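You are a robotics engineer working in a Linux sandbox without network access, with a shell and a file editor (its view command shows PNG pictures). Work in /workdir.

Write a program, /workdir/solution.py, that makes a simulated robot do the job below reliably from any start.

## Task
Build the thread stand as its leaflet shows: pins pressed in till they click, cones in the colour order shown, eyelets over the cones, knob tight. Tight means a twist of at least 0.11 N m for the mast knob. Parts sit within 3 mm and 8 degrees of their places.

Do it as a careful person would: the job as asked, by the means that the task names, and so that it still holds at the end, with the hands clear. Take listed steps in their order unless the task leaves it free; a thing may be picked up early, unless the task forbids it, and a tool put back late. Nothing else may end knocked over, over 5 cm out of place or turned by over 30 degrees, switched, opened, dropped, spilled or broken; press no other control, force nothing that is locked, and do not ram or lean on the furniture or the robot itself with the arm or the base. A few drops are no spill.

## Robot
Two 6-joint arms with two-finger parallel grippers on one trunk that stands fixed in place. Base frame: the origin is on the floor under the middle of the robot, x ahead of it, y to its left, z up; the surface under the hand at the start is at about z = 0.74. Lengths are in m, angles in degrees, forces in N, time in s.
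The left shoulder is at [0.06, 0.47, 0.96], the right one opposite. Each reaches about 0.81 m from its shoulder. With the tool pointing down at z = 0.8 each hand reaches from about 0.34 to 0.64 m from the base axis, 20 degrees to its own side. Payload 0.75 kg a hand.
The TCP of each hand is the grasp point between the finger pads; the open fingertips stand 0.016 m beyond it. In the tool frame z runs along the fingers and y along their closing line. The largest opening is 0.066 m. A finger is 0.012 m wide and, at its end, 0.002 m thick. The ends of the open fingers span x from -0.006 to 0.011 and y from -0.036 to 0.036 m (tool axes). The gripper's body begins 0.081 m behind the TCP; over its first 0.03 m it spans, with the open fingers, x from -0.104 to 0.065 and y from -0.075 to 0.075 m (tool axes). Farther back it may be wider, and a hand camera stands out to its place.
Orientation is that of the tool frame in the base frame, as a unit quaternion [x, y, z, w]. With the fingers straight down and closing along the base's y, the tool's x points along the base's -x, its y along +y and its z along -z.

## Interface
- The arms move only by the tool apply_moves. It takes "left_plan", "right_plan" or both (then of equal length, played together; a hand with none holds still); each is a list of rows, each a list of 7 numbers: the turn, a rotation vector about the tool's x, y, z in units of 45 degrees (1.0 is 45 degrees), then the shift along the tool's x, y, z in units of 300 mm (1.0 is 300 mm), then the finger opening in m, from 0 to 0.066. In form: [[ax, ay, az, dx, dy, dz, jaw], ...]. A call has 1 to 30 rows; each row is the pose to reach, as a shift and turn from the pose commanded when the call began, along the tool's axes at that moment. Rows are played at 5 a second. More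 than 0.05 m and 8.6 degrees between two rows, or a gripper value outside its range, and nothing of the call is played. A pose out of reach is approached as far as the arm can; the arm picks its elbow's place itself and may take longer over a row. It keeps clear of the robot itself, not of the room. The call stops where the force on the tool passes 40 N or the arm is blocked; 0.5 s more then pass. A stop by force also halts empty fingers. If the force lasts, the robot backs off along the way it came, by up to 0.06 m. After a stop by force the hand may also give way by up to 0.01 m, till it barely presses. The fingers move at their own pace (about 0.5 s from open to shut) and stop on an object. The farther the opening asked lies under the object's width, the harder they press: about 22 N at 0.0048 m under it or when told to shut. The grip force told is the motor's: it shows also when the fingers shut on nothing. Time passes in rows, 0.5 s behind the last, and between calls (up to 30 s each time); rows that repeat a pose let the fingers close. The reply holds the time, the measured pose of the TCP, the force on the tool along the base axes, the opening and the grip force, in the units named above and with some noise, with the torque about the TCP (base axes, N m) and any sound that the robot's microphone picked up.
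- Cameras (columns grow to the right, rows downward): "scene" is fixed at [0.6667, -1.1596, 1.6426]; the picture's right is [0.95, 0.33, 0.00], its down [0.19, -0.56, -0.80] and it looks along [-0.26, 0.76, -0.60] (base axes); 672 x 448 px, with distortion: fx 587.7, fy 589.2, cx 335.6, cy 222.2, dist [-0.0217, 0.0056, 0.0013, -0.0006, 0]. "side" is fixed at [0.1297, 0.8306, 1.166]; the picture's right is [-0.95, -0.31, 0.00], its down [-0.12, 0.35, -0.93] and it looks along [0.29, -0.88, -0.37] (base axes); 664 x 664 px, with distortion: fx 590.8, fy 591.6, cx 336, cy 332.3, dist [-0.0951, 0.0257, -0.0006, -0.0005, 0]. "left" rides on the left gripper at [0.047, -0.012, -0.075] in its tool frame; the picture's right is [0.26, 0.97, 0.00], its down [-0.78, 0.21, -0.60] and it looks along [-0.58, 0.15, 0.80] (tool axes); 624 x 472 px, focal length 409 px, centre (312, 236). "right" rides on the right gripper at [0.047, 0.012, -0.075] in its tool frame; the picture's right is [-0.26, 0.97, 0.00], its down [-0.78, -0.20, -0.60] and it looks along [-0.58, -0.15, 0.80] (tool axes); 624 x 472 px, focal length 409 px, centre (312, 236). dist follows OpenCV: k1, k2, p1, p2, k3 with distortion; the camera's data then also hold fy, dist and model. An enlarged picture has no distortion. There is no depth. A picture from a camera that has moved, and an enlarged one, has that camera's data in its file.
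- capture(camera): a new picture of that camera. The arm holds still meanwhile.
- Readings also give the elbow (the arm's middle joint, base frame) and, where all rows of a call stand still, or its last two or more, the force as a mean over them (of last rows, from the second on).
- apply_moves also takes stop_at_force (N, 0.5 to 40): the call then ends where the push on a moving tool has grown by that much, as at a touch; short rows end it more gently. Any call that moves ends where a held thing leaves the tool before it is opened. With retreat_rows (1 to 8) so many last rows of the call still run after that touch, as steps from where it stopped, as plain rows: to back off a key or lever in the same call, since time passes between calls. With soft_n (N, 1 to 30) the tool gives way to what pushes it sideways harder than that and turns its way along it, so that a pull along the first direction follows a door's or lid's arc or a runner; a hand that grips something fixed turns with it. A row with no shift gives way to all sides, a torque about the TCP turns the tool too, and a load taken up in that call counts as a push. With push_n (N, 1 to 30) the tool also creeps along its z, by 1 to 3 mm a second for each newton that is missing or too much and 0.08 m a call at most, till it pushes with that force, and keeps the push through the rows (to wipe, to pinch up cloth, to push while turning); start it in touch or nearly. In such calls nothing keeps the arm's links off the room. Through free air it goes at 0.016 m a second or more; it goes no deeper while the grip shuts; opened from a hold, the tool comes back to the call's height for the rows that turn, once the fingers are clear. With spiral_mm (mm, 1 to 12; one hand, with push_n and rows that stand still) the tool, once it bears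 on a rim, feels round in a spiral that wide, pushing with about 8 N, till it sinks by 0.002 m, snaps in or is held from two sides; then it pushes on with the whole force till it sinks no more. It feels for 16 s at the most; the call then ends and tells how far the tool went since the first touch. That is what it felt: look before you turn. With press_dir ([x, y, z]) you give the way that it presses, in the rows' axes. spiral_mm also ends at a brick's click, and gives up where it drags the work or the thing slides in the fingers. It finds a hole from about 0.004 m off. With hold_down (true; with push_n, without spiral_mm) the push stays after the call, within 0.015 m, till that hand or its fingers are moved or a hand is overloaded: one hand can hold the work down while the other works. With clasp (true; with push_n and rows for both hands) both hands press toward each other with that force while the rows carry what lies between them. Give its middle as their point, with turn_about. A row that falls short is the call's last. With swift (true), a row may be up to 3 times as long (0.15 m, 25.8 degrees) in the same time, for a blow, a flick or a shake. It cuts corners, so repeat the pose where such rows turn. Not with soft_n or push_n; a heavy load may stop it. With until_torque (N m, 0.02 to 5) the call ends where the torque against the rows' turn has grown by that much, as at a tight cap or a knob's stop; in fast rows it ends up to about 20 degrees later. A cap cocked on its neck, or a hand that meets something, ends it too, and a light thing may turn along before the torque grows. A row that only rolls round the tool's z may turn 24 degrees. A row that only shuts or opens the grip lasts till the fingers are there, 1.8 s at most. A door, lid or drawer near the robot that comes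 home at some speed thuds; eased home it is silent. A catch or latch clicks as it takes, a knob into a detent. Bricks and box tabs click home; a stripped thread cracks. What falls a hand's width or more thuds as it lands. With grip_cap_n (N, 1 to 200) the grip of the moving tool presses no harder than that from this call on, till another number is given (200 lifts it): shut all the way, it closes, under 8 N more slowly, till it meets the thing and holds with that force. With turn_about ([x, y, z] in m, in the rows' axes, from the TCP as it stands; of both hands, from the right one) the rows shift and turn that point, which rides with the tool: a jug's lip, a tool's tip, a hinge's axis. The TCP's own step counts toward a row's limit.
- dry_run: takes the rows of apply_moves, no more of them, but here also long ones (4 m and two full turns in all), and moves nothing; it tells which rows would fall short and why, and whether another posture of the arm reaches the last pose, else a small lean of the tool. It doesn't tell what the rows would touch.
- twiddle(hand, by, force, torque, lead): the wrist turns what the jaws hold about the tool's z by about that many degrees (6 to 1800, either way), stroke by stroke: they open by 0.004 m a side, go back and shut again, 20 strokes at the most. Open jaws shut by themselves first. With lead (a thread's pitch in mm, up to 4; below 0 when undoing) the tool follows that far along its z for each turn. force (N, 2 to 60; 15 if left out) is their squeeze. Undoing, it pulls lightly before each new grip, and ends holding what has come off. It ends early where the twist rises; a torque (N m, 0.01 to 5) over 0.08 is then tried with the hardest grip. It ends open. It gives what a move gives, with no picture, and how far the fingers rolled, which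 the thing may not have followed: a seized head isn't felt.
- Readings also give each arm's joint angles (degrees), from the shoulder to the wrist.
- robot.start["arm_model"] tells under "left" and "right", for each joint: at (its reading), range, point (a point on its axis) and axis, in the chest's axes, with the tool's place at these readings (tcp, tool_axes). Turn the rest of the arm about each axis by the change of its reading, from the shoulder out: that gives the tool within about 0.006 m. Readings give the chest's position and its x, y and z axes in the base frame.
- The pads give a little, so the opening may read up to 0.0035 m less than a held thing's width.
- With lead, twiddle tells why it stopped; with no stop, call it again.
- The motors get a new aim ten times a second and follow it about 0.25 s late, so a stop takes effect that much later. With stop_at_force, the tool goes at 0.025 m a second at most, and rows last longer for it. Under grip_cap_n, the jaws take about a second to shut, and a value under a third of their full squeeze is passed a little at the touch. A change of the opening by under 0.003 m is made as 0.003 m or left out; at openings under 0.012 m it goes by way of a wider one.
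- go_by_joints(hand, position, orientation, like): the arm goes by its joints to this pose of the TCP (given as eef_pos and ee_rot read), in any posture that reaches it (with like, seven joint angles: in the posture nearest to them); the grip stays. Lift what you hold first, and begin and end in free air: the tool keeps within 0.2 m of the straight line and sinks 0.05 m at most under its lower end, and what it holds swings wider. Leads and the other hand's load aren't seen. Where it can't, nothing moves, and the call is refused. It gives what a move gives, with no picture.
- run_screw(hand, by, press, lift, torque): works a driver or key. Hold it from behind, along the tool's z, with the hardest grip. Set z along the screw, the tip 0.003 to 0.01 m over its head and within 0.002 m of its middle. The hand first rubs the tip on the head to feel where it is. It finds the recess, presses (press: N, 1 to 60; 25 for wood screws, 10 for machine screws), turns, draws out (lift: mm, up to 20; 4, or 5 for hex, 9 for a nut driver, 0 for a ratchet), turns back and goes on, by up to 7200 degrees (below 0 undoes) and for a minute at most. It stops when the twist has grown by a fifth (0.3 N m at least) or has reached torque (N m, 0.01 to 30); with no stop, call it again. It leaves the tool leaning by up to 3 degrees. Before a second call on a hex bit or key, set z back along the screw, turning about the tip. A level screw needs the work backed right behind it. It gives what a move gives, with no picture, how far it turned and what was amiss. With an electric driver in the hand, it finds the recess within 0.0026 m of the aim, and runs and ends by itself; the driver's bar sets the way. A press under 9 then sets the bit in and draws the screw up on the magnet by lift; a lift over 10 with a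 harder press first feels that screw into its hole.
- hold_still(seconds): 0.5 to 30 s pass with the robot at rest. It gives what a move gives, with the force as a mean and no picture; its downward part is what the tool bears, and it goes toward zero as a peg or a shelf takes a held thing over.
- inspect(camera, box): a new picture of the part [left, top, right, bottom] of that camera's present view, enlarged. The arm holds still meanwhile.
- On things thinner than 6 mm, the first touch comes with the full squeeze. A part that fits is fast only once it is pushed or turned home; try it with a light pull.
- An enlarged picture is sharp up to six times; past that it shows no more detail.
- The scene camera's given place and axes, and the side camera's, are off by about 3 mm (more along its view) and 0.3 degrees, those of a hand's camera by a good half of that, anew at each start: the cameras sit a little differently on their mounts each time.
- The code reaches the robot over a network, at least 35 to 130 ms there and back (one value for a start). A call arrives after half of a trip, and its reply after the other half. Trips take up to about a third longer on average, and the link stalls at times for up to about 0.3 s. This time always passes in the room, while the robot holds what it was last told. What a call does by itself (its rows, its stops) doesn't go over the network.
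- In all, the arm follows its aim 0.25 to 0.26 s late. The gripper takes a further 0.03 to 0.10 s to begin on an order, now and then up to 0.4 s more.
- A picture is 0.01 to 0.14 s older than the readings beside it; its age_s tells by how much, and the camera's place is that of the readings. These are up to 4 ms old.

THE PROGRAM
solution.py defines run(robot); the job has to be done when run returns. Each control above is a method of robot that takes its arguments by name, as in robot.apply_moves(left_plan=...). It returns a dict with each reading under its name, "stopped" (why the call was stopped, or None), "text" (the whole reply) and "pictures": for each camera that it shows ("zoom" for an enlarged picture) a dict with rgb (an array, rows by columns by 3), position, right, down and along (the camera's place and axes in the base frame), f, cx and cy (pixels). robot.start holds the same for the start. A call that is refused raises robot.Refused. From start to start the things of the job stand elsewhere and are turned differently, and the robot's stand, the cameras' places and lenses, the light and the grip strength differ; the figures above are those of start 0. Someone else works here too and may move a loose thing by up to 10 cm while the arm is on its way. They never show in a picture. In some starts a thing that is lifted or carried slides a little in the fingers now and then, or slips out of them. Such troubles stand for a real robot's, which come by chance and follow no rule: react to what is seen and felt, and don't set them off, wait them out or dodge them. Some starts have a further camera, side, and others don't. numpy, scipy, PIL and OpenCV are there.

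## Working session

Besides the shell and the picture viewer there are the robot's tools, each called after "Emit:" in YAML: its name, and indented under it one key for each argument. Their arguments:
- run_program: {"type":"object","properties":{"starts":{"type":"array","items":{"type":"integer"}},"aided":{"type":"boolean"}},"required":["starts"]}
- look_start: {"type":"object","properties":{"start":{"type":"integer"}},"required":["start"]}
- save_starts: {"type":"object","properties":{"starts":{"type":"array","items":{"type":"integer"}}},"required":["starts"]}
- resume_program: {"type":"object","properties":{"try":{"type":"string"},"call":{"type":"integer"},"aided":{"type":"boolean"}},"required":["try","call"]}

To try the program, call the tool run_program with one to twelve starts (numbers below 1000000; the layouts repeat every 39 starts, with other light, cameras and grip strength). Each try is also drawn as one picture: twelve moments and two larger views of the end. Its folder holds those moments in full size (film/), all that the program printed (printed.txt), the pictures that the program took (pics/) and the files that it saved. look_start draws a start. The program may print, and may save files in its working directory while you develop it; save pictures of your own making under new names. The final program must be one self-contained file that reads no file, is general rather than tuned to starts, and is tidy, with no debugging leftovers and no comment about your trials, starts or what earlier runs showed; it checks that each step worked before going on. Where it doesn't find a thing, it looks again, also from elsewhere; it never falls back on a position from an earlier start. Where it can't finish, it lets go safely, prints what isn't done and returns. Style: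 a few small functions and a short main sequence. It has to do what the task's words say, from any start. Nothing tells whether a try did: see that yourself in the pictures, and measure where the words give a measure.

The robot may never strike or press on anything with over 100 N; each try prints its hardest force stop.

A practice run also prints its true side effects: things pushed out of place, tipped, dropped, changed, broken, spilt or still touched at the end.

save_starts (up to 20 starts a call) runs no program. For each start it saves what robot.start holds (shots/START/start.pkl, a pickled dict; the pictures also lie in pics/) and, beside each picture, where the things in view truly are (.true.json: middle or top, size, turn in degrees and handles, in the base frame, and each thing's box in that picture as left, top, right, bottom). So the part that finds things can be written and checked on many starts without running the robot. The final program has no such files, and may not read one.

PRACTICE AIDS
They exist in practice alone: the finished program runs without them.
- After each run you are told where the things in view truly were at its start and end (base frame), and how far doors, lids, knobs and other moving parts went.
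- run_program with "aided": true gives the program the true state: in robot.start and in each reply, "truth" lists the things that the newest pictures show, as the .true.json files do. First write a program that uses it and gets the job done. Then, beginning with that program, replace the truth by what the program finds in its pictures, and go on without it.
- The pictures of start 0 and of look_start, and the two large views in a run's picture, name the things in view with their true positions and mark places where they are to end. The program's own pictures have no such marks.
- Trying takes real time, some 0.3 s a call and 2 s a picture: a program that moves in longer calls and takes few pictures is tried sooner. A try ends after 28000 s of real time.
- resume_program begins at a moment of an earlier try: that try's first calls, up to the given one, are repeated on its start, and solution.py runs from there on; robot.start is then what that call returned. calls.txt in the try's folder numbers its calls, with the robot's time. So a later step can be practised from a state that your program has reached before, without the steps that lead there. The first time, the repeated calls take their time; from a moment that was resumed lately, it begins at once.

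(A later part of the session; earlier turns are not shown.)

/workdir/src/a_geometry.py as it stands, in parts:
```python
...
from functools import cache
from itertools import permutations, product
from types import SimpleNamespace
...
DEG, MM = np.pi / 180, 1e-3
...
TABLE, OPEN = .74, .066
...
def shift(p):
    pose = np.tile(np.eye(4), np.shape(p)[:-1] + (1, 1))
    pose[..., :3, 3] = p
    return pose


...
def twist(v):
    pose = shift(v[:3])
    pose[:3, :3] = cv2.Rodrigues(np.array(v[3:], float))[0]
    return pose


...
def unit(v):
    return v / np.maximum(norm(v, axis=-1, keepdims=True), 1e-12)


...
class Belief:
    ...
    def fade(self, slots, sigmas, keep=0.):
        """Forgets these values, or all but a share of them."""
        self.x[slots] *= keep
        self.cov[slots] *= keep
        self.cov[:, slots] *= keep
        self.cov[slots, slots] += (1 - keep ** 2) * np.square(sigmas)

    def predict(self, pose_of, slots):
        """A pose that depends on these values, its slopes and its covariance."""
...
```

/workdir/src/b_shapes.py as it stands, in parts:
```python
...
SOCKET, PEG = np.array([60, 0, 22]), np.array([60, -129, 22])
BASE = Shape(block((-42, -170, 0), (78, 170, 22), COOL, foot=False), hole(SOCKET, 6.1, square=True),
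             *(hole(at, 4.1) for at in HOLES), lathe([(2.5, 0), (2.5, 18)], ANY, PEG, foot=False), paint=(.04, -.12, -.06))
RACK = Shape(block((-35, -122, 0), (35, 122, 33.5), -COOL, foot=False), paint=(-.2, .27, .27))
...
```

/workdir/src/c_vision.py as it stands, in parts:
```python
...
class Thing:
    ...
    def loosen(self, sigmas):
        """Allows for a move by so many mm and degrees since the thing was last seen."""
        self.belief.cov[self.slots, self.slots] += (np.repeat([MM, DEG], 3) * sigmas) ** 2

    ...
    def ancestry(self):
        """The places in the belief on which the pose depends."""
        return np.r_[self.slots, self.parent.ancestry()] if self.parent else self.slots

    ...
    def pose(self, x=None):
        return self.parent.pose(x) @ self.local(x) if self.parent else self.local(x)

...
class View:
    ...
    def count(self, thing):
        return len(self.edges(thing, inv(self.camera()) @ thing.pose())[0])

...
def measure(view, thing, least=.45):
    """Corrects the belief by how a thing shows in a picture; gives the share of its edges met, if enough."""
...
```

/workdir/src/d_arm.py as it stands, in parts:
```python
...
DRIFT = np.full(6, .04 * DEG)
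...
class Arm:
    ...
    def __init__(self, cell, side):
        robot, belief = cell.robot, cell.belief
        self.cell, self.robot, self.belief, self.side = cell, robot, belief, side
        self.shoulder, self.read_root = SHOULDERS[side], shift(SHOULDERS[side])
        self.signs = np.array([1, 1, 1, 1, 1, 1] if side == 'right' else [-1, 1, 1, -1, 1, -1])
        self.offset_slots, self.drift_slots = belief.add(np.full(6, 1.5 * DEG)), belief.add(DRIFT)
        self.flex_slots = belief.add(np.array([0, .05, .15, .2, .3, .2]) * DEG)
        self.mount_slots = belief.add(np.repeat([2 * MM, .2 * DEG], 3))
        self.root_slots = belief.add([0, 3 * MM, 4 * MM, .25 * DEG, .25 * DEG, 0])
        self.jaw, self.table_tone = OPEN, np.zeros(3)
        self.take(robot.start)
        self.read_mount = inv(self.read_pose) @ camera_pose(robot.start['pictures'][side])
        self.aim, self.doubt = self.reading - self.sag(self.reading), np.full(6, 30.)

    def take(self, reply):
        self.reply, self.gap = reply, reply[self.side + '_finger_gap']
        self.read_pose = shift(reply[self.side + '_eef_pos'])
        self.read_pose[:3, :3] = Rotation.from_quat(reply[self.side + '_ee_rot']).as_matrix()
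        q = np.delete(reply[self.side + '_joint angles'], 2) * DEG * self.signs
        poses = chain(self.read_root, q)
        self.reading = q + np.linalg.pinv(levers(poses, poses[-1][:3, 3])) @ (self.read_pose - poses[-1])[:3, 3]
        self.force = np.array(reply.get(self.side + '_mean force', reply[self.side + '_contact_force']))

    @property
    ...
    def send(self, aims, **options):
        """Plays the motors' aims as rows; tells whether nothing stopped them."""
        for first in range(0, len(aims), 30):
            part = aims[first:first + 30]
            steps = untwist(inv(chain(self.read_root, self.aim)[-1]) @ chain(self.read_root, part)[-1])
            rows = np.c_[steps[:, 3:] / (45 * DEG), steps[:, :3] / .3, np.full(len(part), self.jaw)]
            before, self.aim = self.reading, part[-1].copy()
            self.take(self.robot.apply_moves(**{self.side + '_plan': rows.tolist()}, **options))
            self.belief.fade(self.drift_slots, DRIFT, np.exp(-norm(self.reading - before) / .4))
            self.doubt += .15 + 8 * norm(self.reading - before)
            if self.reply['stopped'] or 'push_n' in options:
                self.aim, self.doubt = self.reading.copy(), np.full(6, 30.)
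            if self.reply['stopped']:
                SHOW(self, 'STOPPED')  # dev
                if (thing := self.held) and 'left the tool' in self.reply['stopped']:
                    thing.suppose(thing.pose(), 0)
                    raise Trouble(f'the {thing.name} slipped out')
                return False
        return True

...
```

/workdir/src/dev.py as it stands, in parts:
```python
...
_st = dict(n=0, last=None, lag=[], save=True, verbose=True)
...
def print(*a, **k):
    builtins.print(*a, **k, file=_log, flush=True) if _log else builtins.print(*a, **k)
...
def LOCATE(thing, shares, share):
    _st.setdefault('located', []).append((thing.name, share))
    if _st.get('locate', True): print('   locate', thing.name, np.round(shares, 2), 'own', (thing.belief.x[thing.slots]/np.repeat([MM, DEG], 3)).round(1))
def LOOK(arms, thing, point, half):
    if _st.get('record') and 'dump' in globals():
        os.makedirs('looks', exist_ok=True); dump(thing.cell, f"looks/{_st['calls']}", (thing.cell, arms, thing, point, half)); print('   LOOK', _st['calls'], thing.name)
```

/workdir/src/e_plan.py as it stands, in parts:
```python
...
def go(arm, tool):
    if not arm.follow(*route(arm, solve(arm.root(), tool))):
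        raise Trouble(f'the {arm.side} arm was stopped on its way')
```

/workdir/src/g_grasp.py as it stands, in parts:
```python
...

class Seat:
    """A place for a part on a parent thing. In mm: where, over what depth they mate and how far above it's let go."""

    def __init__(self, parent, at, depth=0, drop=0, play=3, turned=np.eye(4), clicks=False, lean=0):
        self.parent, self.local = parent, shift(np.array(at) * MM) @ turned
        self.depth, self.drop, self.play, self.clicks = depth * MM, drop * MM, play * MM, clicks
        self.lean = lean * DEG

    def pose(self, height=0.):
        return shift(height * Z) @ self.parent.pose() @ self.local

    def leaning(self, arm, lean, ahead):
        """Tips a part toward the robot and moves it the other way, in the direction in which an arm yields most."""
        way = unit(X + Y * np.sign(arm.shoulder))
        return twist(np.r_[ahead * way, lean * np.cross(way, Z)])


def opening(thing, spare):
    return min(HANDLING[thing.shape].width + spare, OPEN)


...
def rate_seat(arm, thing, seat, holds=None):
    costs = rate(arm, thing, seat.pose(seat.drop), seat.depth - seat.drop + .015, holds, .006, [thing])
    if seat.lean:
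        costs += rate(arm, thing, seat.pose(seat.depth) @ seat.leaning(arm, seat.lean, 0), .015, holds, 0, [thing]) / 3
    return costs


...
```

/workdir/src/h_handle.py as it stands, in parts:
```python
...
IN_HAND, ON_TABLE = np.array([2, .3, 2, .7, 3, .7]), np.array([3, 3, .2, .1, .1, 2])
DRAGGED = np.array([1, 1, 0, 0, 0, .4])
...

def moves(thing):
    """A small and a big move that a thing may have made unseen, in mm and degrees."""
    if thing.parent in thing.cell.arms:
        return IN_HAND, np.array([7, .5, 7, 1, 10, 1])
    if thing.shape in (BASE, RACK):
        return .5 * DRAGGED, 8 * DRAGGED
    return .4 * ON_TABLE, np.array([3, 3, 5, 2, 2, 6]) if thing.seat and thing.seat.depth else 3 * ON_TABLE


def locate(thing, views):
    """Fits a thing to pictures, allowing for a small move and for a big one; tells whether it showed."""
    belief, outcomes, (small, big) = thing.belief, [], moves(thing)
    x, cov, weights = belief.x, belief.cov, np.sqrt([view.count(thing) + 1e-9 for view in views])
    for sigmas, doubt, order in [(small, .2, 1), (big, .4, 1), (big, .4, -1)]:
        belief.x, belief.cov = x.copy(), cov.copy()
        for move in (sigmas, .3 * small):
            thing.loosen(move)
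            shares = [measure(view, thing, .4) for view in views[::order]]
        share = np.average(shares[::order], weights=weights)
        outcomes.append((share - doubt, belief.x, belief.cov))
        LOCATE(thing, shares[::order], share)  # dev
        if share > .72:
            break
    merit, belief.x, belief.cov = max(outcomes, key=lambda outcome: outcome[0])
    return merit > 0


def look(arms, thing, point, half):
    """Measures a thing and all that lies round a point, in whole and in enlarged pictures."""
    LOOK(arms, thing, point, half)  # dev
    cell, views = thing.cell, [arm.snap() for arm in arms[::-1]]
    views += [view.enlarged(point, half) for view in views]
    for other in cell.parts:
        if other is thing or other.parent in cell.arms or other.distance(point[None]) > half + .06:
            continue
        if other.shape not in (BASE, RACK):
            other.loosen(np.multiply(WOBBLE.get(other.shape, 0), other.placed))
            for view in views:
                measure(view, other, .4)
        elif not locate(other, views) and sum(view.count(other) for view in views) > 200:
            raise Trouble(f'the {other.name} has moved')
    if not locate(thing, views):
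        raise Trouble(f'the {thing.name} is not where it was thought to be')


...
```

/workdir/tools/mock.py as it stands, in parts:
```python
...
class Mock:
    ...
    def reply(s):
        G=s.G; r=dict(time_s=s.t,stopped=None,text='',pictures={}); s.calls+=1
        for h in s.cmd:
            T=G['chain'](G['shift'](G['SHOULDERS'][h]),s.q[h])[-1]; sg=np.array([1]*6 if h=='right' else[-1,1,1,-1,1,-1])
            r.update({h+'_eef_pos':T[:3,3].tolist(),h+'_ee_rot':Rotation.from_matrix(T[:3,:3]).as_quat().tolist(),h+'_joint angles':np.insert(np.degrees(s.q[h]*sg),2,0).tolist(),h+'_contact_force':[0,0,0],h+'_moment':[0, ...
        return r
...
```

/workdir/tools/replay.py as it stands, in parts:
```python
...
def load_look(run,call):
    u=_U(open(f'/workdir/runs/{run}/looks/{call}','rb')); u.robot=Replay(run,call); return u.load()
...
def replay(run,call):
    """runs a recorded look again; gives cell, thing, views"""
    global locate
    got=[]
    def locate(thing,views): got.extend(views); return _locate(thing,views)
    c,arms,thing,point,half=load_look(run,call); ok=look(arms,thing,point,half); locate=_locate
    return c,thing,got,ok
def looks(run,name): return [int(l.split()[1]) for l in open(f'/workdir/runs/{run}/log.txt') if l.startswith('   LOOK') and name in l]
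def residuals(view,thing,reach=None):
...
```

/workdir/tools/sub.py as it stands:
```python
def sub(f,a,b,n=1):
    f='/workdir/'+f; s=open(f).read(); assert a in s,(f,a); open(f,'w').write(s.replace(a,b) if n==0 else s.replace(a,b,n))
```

```bash
cd /workdir; cat > /tmp/e2.py <<'E'
exec(open('tools/sub.py').read())
s=open('src/h_handle.py').read()
a,b=s.index('def moves('),s.index('def look(')
s=s[:a]+'''def moves(thing):
    """A small and a big move that a thing may have made unseen, in mm and degrees, and the doubt about the big one."""
    if thing.parent in thing.cell.arms:
        return IN_HAND, np.array([7, .5, 7, 1, 10, 1]), .25
    if thing.shape in (BASE, RACK):
        return .5 * DRAGGED, 8 * DRAGGED, .1
    return .4 * ON_TABLE, np.array([3, 3, 5, 2, 2, 6]) if thing.seat and thing.seat.depth else 3 * ON_TABLE, .25


def locate(thing, views):
    """Fits a thing to pictures, allowing for a small move and for a big one; tells whether it showed."""
    belief, outcomes, (small, big, doubt) = thing.belief, [], moves(thing)
    x, cov, weights = belief.x, belief.cov, np.sqrt([view.count(thing) + 1e-9 for view in views])
    for sigmas, order in [(small, 1), (big, 1), (big, -1)]:
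        belief.x, belief.cov = x.copy(), cov.copy()
        for move in (sigmas, .3 * small):
            thing.loosen(move)
            shares = [measure(view, thing, .4) for view in views[::order]]
        share = np.average(shares[::order], weights=weights)
        outcomes.append((share - doubt * (sigmas is big), belief.x, belief.cov))
        LOCATE(thing, shares[::order], share)  # dev
        if share > .7:
            break
    merit, belief.x, belief.cov = max(outcomes, key=lambda outcome: outcome[0])
    return merit > .2


'''+s[b:]
open('src/h_handle.py','w').write(s)
E
python /tmp/e2.py; cat > /tmp/t4.py <<'E'
exec(open('/workdir/tools/replay.py').read())
_st.update(verbose=False,locate=False)
for run in sys.argv[1:]:
    prev=None; L=[]
    for l in open(f'/workdir/runs/{run}/log.txt'):
        if l.startswith('   LOOK') and 'mast' in l: L.append([int(l.split()[1]),''])
        if l.startswith('RESULT mast'): L[-1][1]=l[12:l.index('plate')]
    print(run)
    for call,res in L[1:26]:
        c,arms,thing,point,half=load_look(run,call)
        if prev:
            c.belief.x,c.belief.cov=prev.belief.x,prev.belief.cov
            for a,b in zip(c.arms,prev.arms): c.belief.fade(a.drift_slots,DRIFT,np.exp(-(norm(a.reading-b.reading)+.1*(a is arms[0]))/.4))
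        try: look(arms,thing,point,half)
        except Trouble as e: print(e)
        prev=c
        if res:
            seat=Seat(c.base,SOCKET); T,_,S=c.belief.predict(lambda x:inv(c.base.pose(x)@seat.local)@thing.pose(x),np.union1d(thing.ancestry(),c.base.slots))
            print('  ',res.ljust(36),'new',(T[:3,3]/MM).round(1),(np.sqrt(np.diag(S))[:3]/MM).round(1),flush=True)
E
(timeout 500 python /tmp/t4.py 045_start9 045_start20 > /tmp/o1 2>&1 &); timeout 500 python /tmp/t4.py 045_start11 045_start36; sleep 5; cat /tmp/o1
```

```text
045_start11
   S10 depth 3.0 off [0.7 3. ]          new [-0.3  3.9 -2.5] [0.5 0.6 2.2]
   L depth 6.4 off [ 2.  -2.1]          new [ 0.5 -0.9 -5.3] [0.5 0.5 2.2]
   S6 depth 1.3 off [-1.9  2.6]         new [-3.5  3.9 -0.4] [0.5 0.5 0.3]
   S10 depth 3.7 off [2.6 4.6]          new [ 1.5  5.5 -2.9] [0.4 0.5 2.2]
   L depth 1.1 off [0.2 4.2]            new [-0.5  4.9 -0.6] [0.4 0.5 0.3]
   S6 depth 3.2 off [-1.2  0.3]         new [-2.7  1.7 -0.8] [0.5 0.5 0.4]
   S10 depth 3.6 off [1.8 4.9]          new [ 0.1  6.2 -2.8] [0.4 0.5 2.2]
   L depth 0.9 off [-1.7  5. ]          new [-3.   6.  -0.1] [0.4 0.5 0.3]
   S6 depth 2.6 off [1.8 4.2]           new [ 0.3  5.4 -1.7] [0.4 0.5 2.2]
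   S10 depth 2.8 off [4.1 4.8]          new [ 2.9  5.6 -0.4] [0.4 0.5 0.3]
045_start36
   L depth 7.4 off [ 0.4 -0.9]          new [-0.  -0.4 -8.2] [0.3 0.2 0.8]
   S6 depth 0.6 off [-2.9  0.3]         new [-3.6  1.  -2.3] [0.3 0.2 0.7]
   S10 depth 19.5 off [ 1.1 -0.8]       new [  0.4  -0.3 -20.3] [0.3 0.2 0.7]
   L depth 4.0 off [-2.7  2.8]          new [-3.6  3.7 -2.5] [0.3 0.2 1. ]
   S6 depth 1.7 off [0.9 2.6]           new [-0.1  3.6 -3.9] [0.3 0.2 2.1]
   S10 depth 19.7 off [ 1.5 -1.2]       new [  0.7  -0.6 -19.9] [0.3 0.2 2.1]
   L depth 6.1 off [ 1.2 -1.7]          new [ 0.3 -0.8 -5.7] [0.3 0.2 2.1]
   S6 depth 0.5 off [-1.8  0.1]         new [-2.8  1.2  4. ] [0.3 0.2 0.2]
   S10 depth 2.2 off [4.  3.1]          new [ 2.9  4.1 -1.5] [0.3 0.2 2.1]
   L depth 7.9 off [ 1.5 -1.9]          new [ 0.4 -0.8 -6.8] [0.3 0.2 1. ]
   S6 depth 1.9 off [-3.5 -2.1]         new [-5.  -0.5  0.1] [0.3 0.2 0.2]
045_start9
   L depth 9.3 off [-0.1  0.3]          new [ -0.1  -0.8 -11. ] [0.2 0.7 1.1]
   S6 depth 19.4 off [0.1 1.6]          new [ -0.   -0.1 -19.9] [0.2 0.6 1.2]
   S10 depth 20.4 off [0.1 2. ]         new [ -0.1   0.1 -23.9] [0.2 0.6 1. ]
   L depth 6.1 off [0.5 2.2]            new [ 0.4  0.6 -8.1] [0.2 0.6 1. ]
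   S6 depth 18.7 off [0.3 2.8]          new [  0.1   1.  -20.4] [0.2 0.6 1.1]
   S10 depth 4.8 off [4.  3.9]          new [ 3.9  2.1 -6.2] [0.2 0.6 1. ]
   L depth 6.6 off [0.3 2.8]            new [ 0.1  1.2 -7.3] [0.2 0.6 2.2]
   S6 depth 16.3 off [0.3 3.6]          new [  0.2   2.1 -16.9] [0.2 0.6 2.2]
   S10 depth 20.3 off [0.6 4.3]         new [  0.5   3.1 -18.7] [0.2 0.6 1.3]
   L depth 7.3 off [0.4 3.5]            new [ 0.3  2.4 -7.3] [0.2 0.6 2.2]
045_start20
   S10 depth 18.3 off [-0.3  0.4]       new [ -0.2  -0.  -18.9] [0.2 0.7 1.1]
   L depth 8.1 off [0.2 0.1]            new [ 0.2  0.1 -7.5] [0.2 0.7 1.1]
   S6 depth 0.3 off [0.2 2.6]           new [0.1 3.3 0.2] [0.2 0.6 0.4]
   S10 depth 18.6 off [-0.1 -0.1]       new [ -0.2   0.3 -18.3] [0.2 0.6 1.1]
   L depth 6.2 off [-0.3  0.5]          new [-0.3  0.6 -5.6] [0.2 0.6 1.1]
   S6 depth 18.8 off [-0.1 -0.2]        new [ -0.2   0.3 -17.9] [0.2 0.6 1.1]
   S10 depth 18.7 off [-0.1  0.4]       new [ -0.2   0.9 -17.8] [0.2 0.6 1.1]
   L depth 0.3 off [-0.6  5.7]          new [-0.7  6.6  0.4] [0.2 0.6 0.4]
   S6 depth 18.7 off [0.1 0.2]          new [ -0.    0.7 -17.1] [0.2 0.6 1.1]
   S10 depth 0.2 off [2.3 4.3]          new [2.2 5.2 0.5] [0.2 0.6 0.3]
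```

```bash
cd /workdir; cat > /tmp/e3.py <<'E'
exec(open('tools/sub.py').read())
sub('src/a_geometry.py',"from itertools import permutations, product","from itertools import pairwise, permutations, product")
# arm: count snaps
sub('src/d_arm.py',"self.jaw, self.table_tone = OPEN, np.zeros(3)","self.jaw, self.clicked, self.table_tone = OPEN, False, np.zeros(3)")
sub('src/d_arm.py',"""        self.force = np.array(reply.get(self.side + '_mean force', reply[self.side + '_contact_force']))
""","""        self.clicked |= 'snap' in str(reply.get('heard'))
        self.force = np.array(reply.get(self.side + '_mean force', reply[self.side + '_contact_force']))  # dev
""")
sub('src/d_arm.py',"if self.reply['stopped'] or 'push_n' in options:\n                self.aim, self.doubt = self.reading.copy(), np.full(6, 30.)\n            if self.reply['stopped']:\n","if self.reply['stopped']:\n                self.aim, self.doubt = self.reading.copy(), np.full(6, 30.)\n")
s=open('src/g_grasp.py').read()
a,b=s.index('class Seat:'),s.index('def opening(')
s=s[:a]+'''# Ways into a seat's mouth, as steps of height in mm, lean in degrees and offset in mm.
STRAIGHT = [(3, 0, 0)]
DRAWN_IN = [(3, 0, 1.5), (-2, 0, 1.5), (-4, 0, -4)]
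CORNER_FIRST = [(3, 12, 5), (-4, 12, 5), (-5, 12, -5), (-7, 0, -3)]


class Seat:
    """A place for a part on a parent thing. In mm: where, over what depth they mate and how far above it's let go."""

    def __init__(self, parent, at, depth=0, drop=0, play=3, way=STRAIGHT, turned=np.eye(4), clicks=False):
        self.parent, self.local = parent, shift(np.array(at) * MM) @ turned
        self.depth, self.drop, self.play, self.clicks = depth * MM, drop * MM, play * MM, clicks
        self.way, self.lean = way, way[0][1]

    def pose(self, height=0.):
        return shift(height * Z) @ self.parent.pose() @ self.local

    def approach(self, arm, height, lean=0, offset=0):
        """A pose over the seat, set off away from the arm, or along the diagonal on which a square part leans."""
        pose = self.pose(height)
        way = unit(X + Y * np.sign(arm.shoulder) if self.lean else (pose[:3, 3] - arm.shoulder) * (X + Y))
        return pose @ twist(np.r_[offset * MM * way, lean * DEG * np.cross(way, Z)])


'''+s[b:]
open('src/g_grasp.py','w').write(s)
sub('src/g_grasp.py',"seat.pose(seat.depth) @ seat.leaning(arm, seat.lean, 0)","seat.approach(arm, seat.depth, seat.lean)")
E
python /tmp/e3.py; grep -h -o "'heard': [^,}]*" runs/04*_start*/log.txt | sort | uniq -c; python -V
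```

```text
      2 'heard': 'pop'
     59 'heard': 'snap'
Python 3.13.15
```

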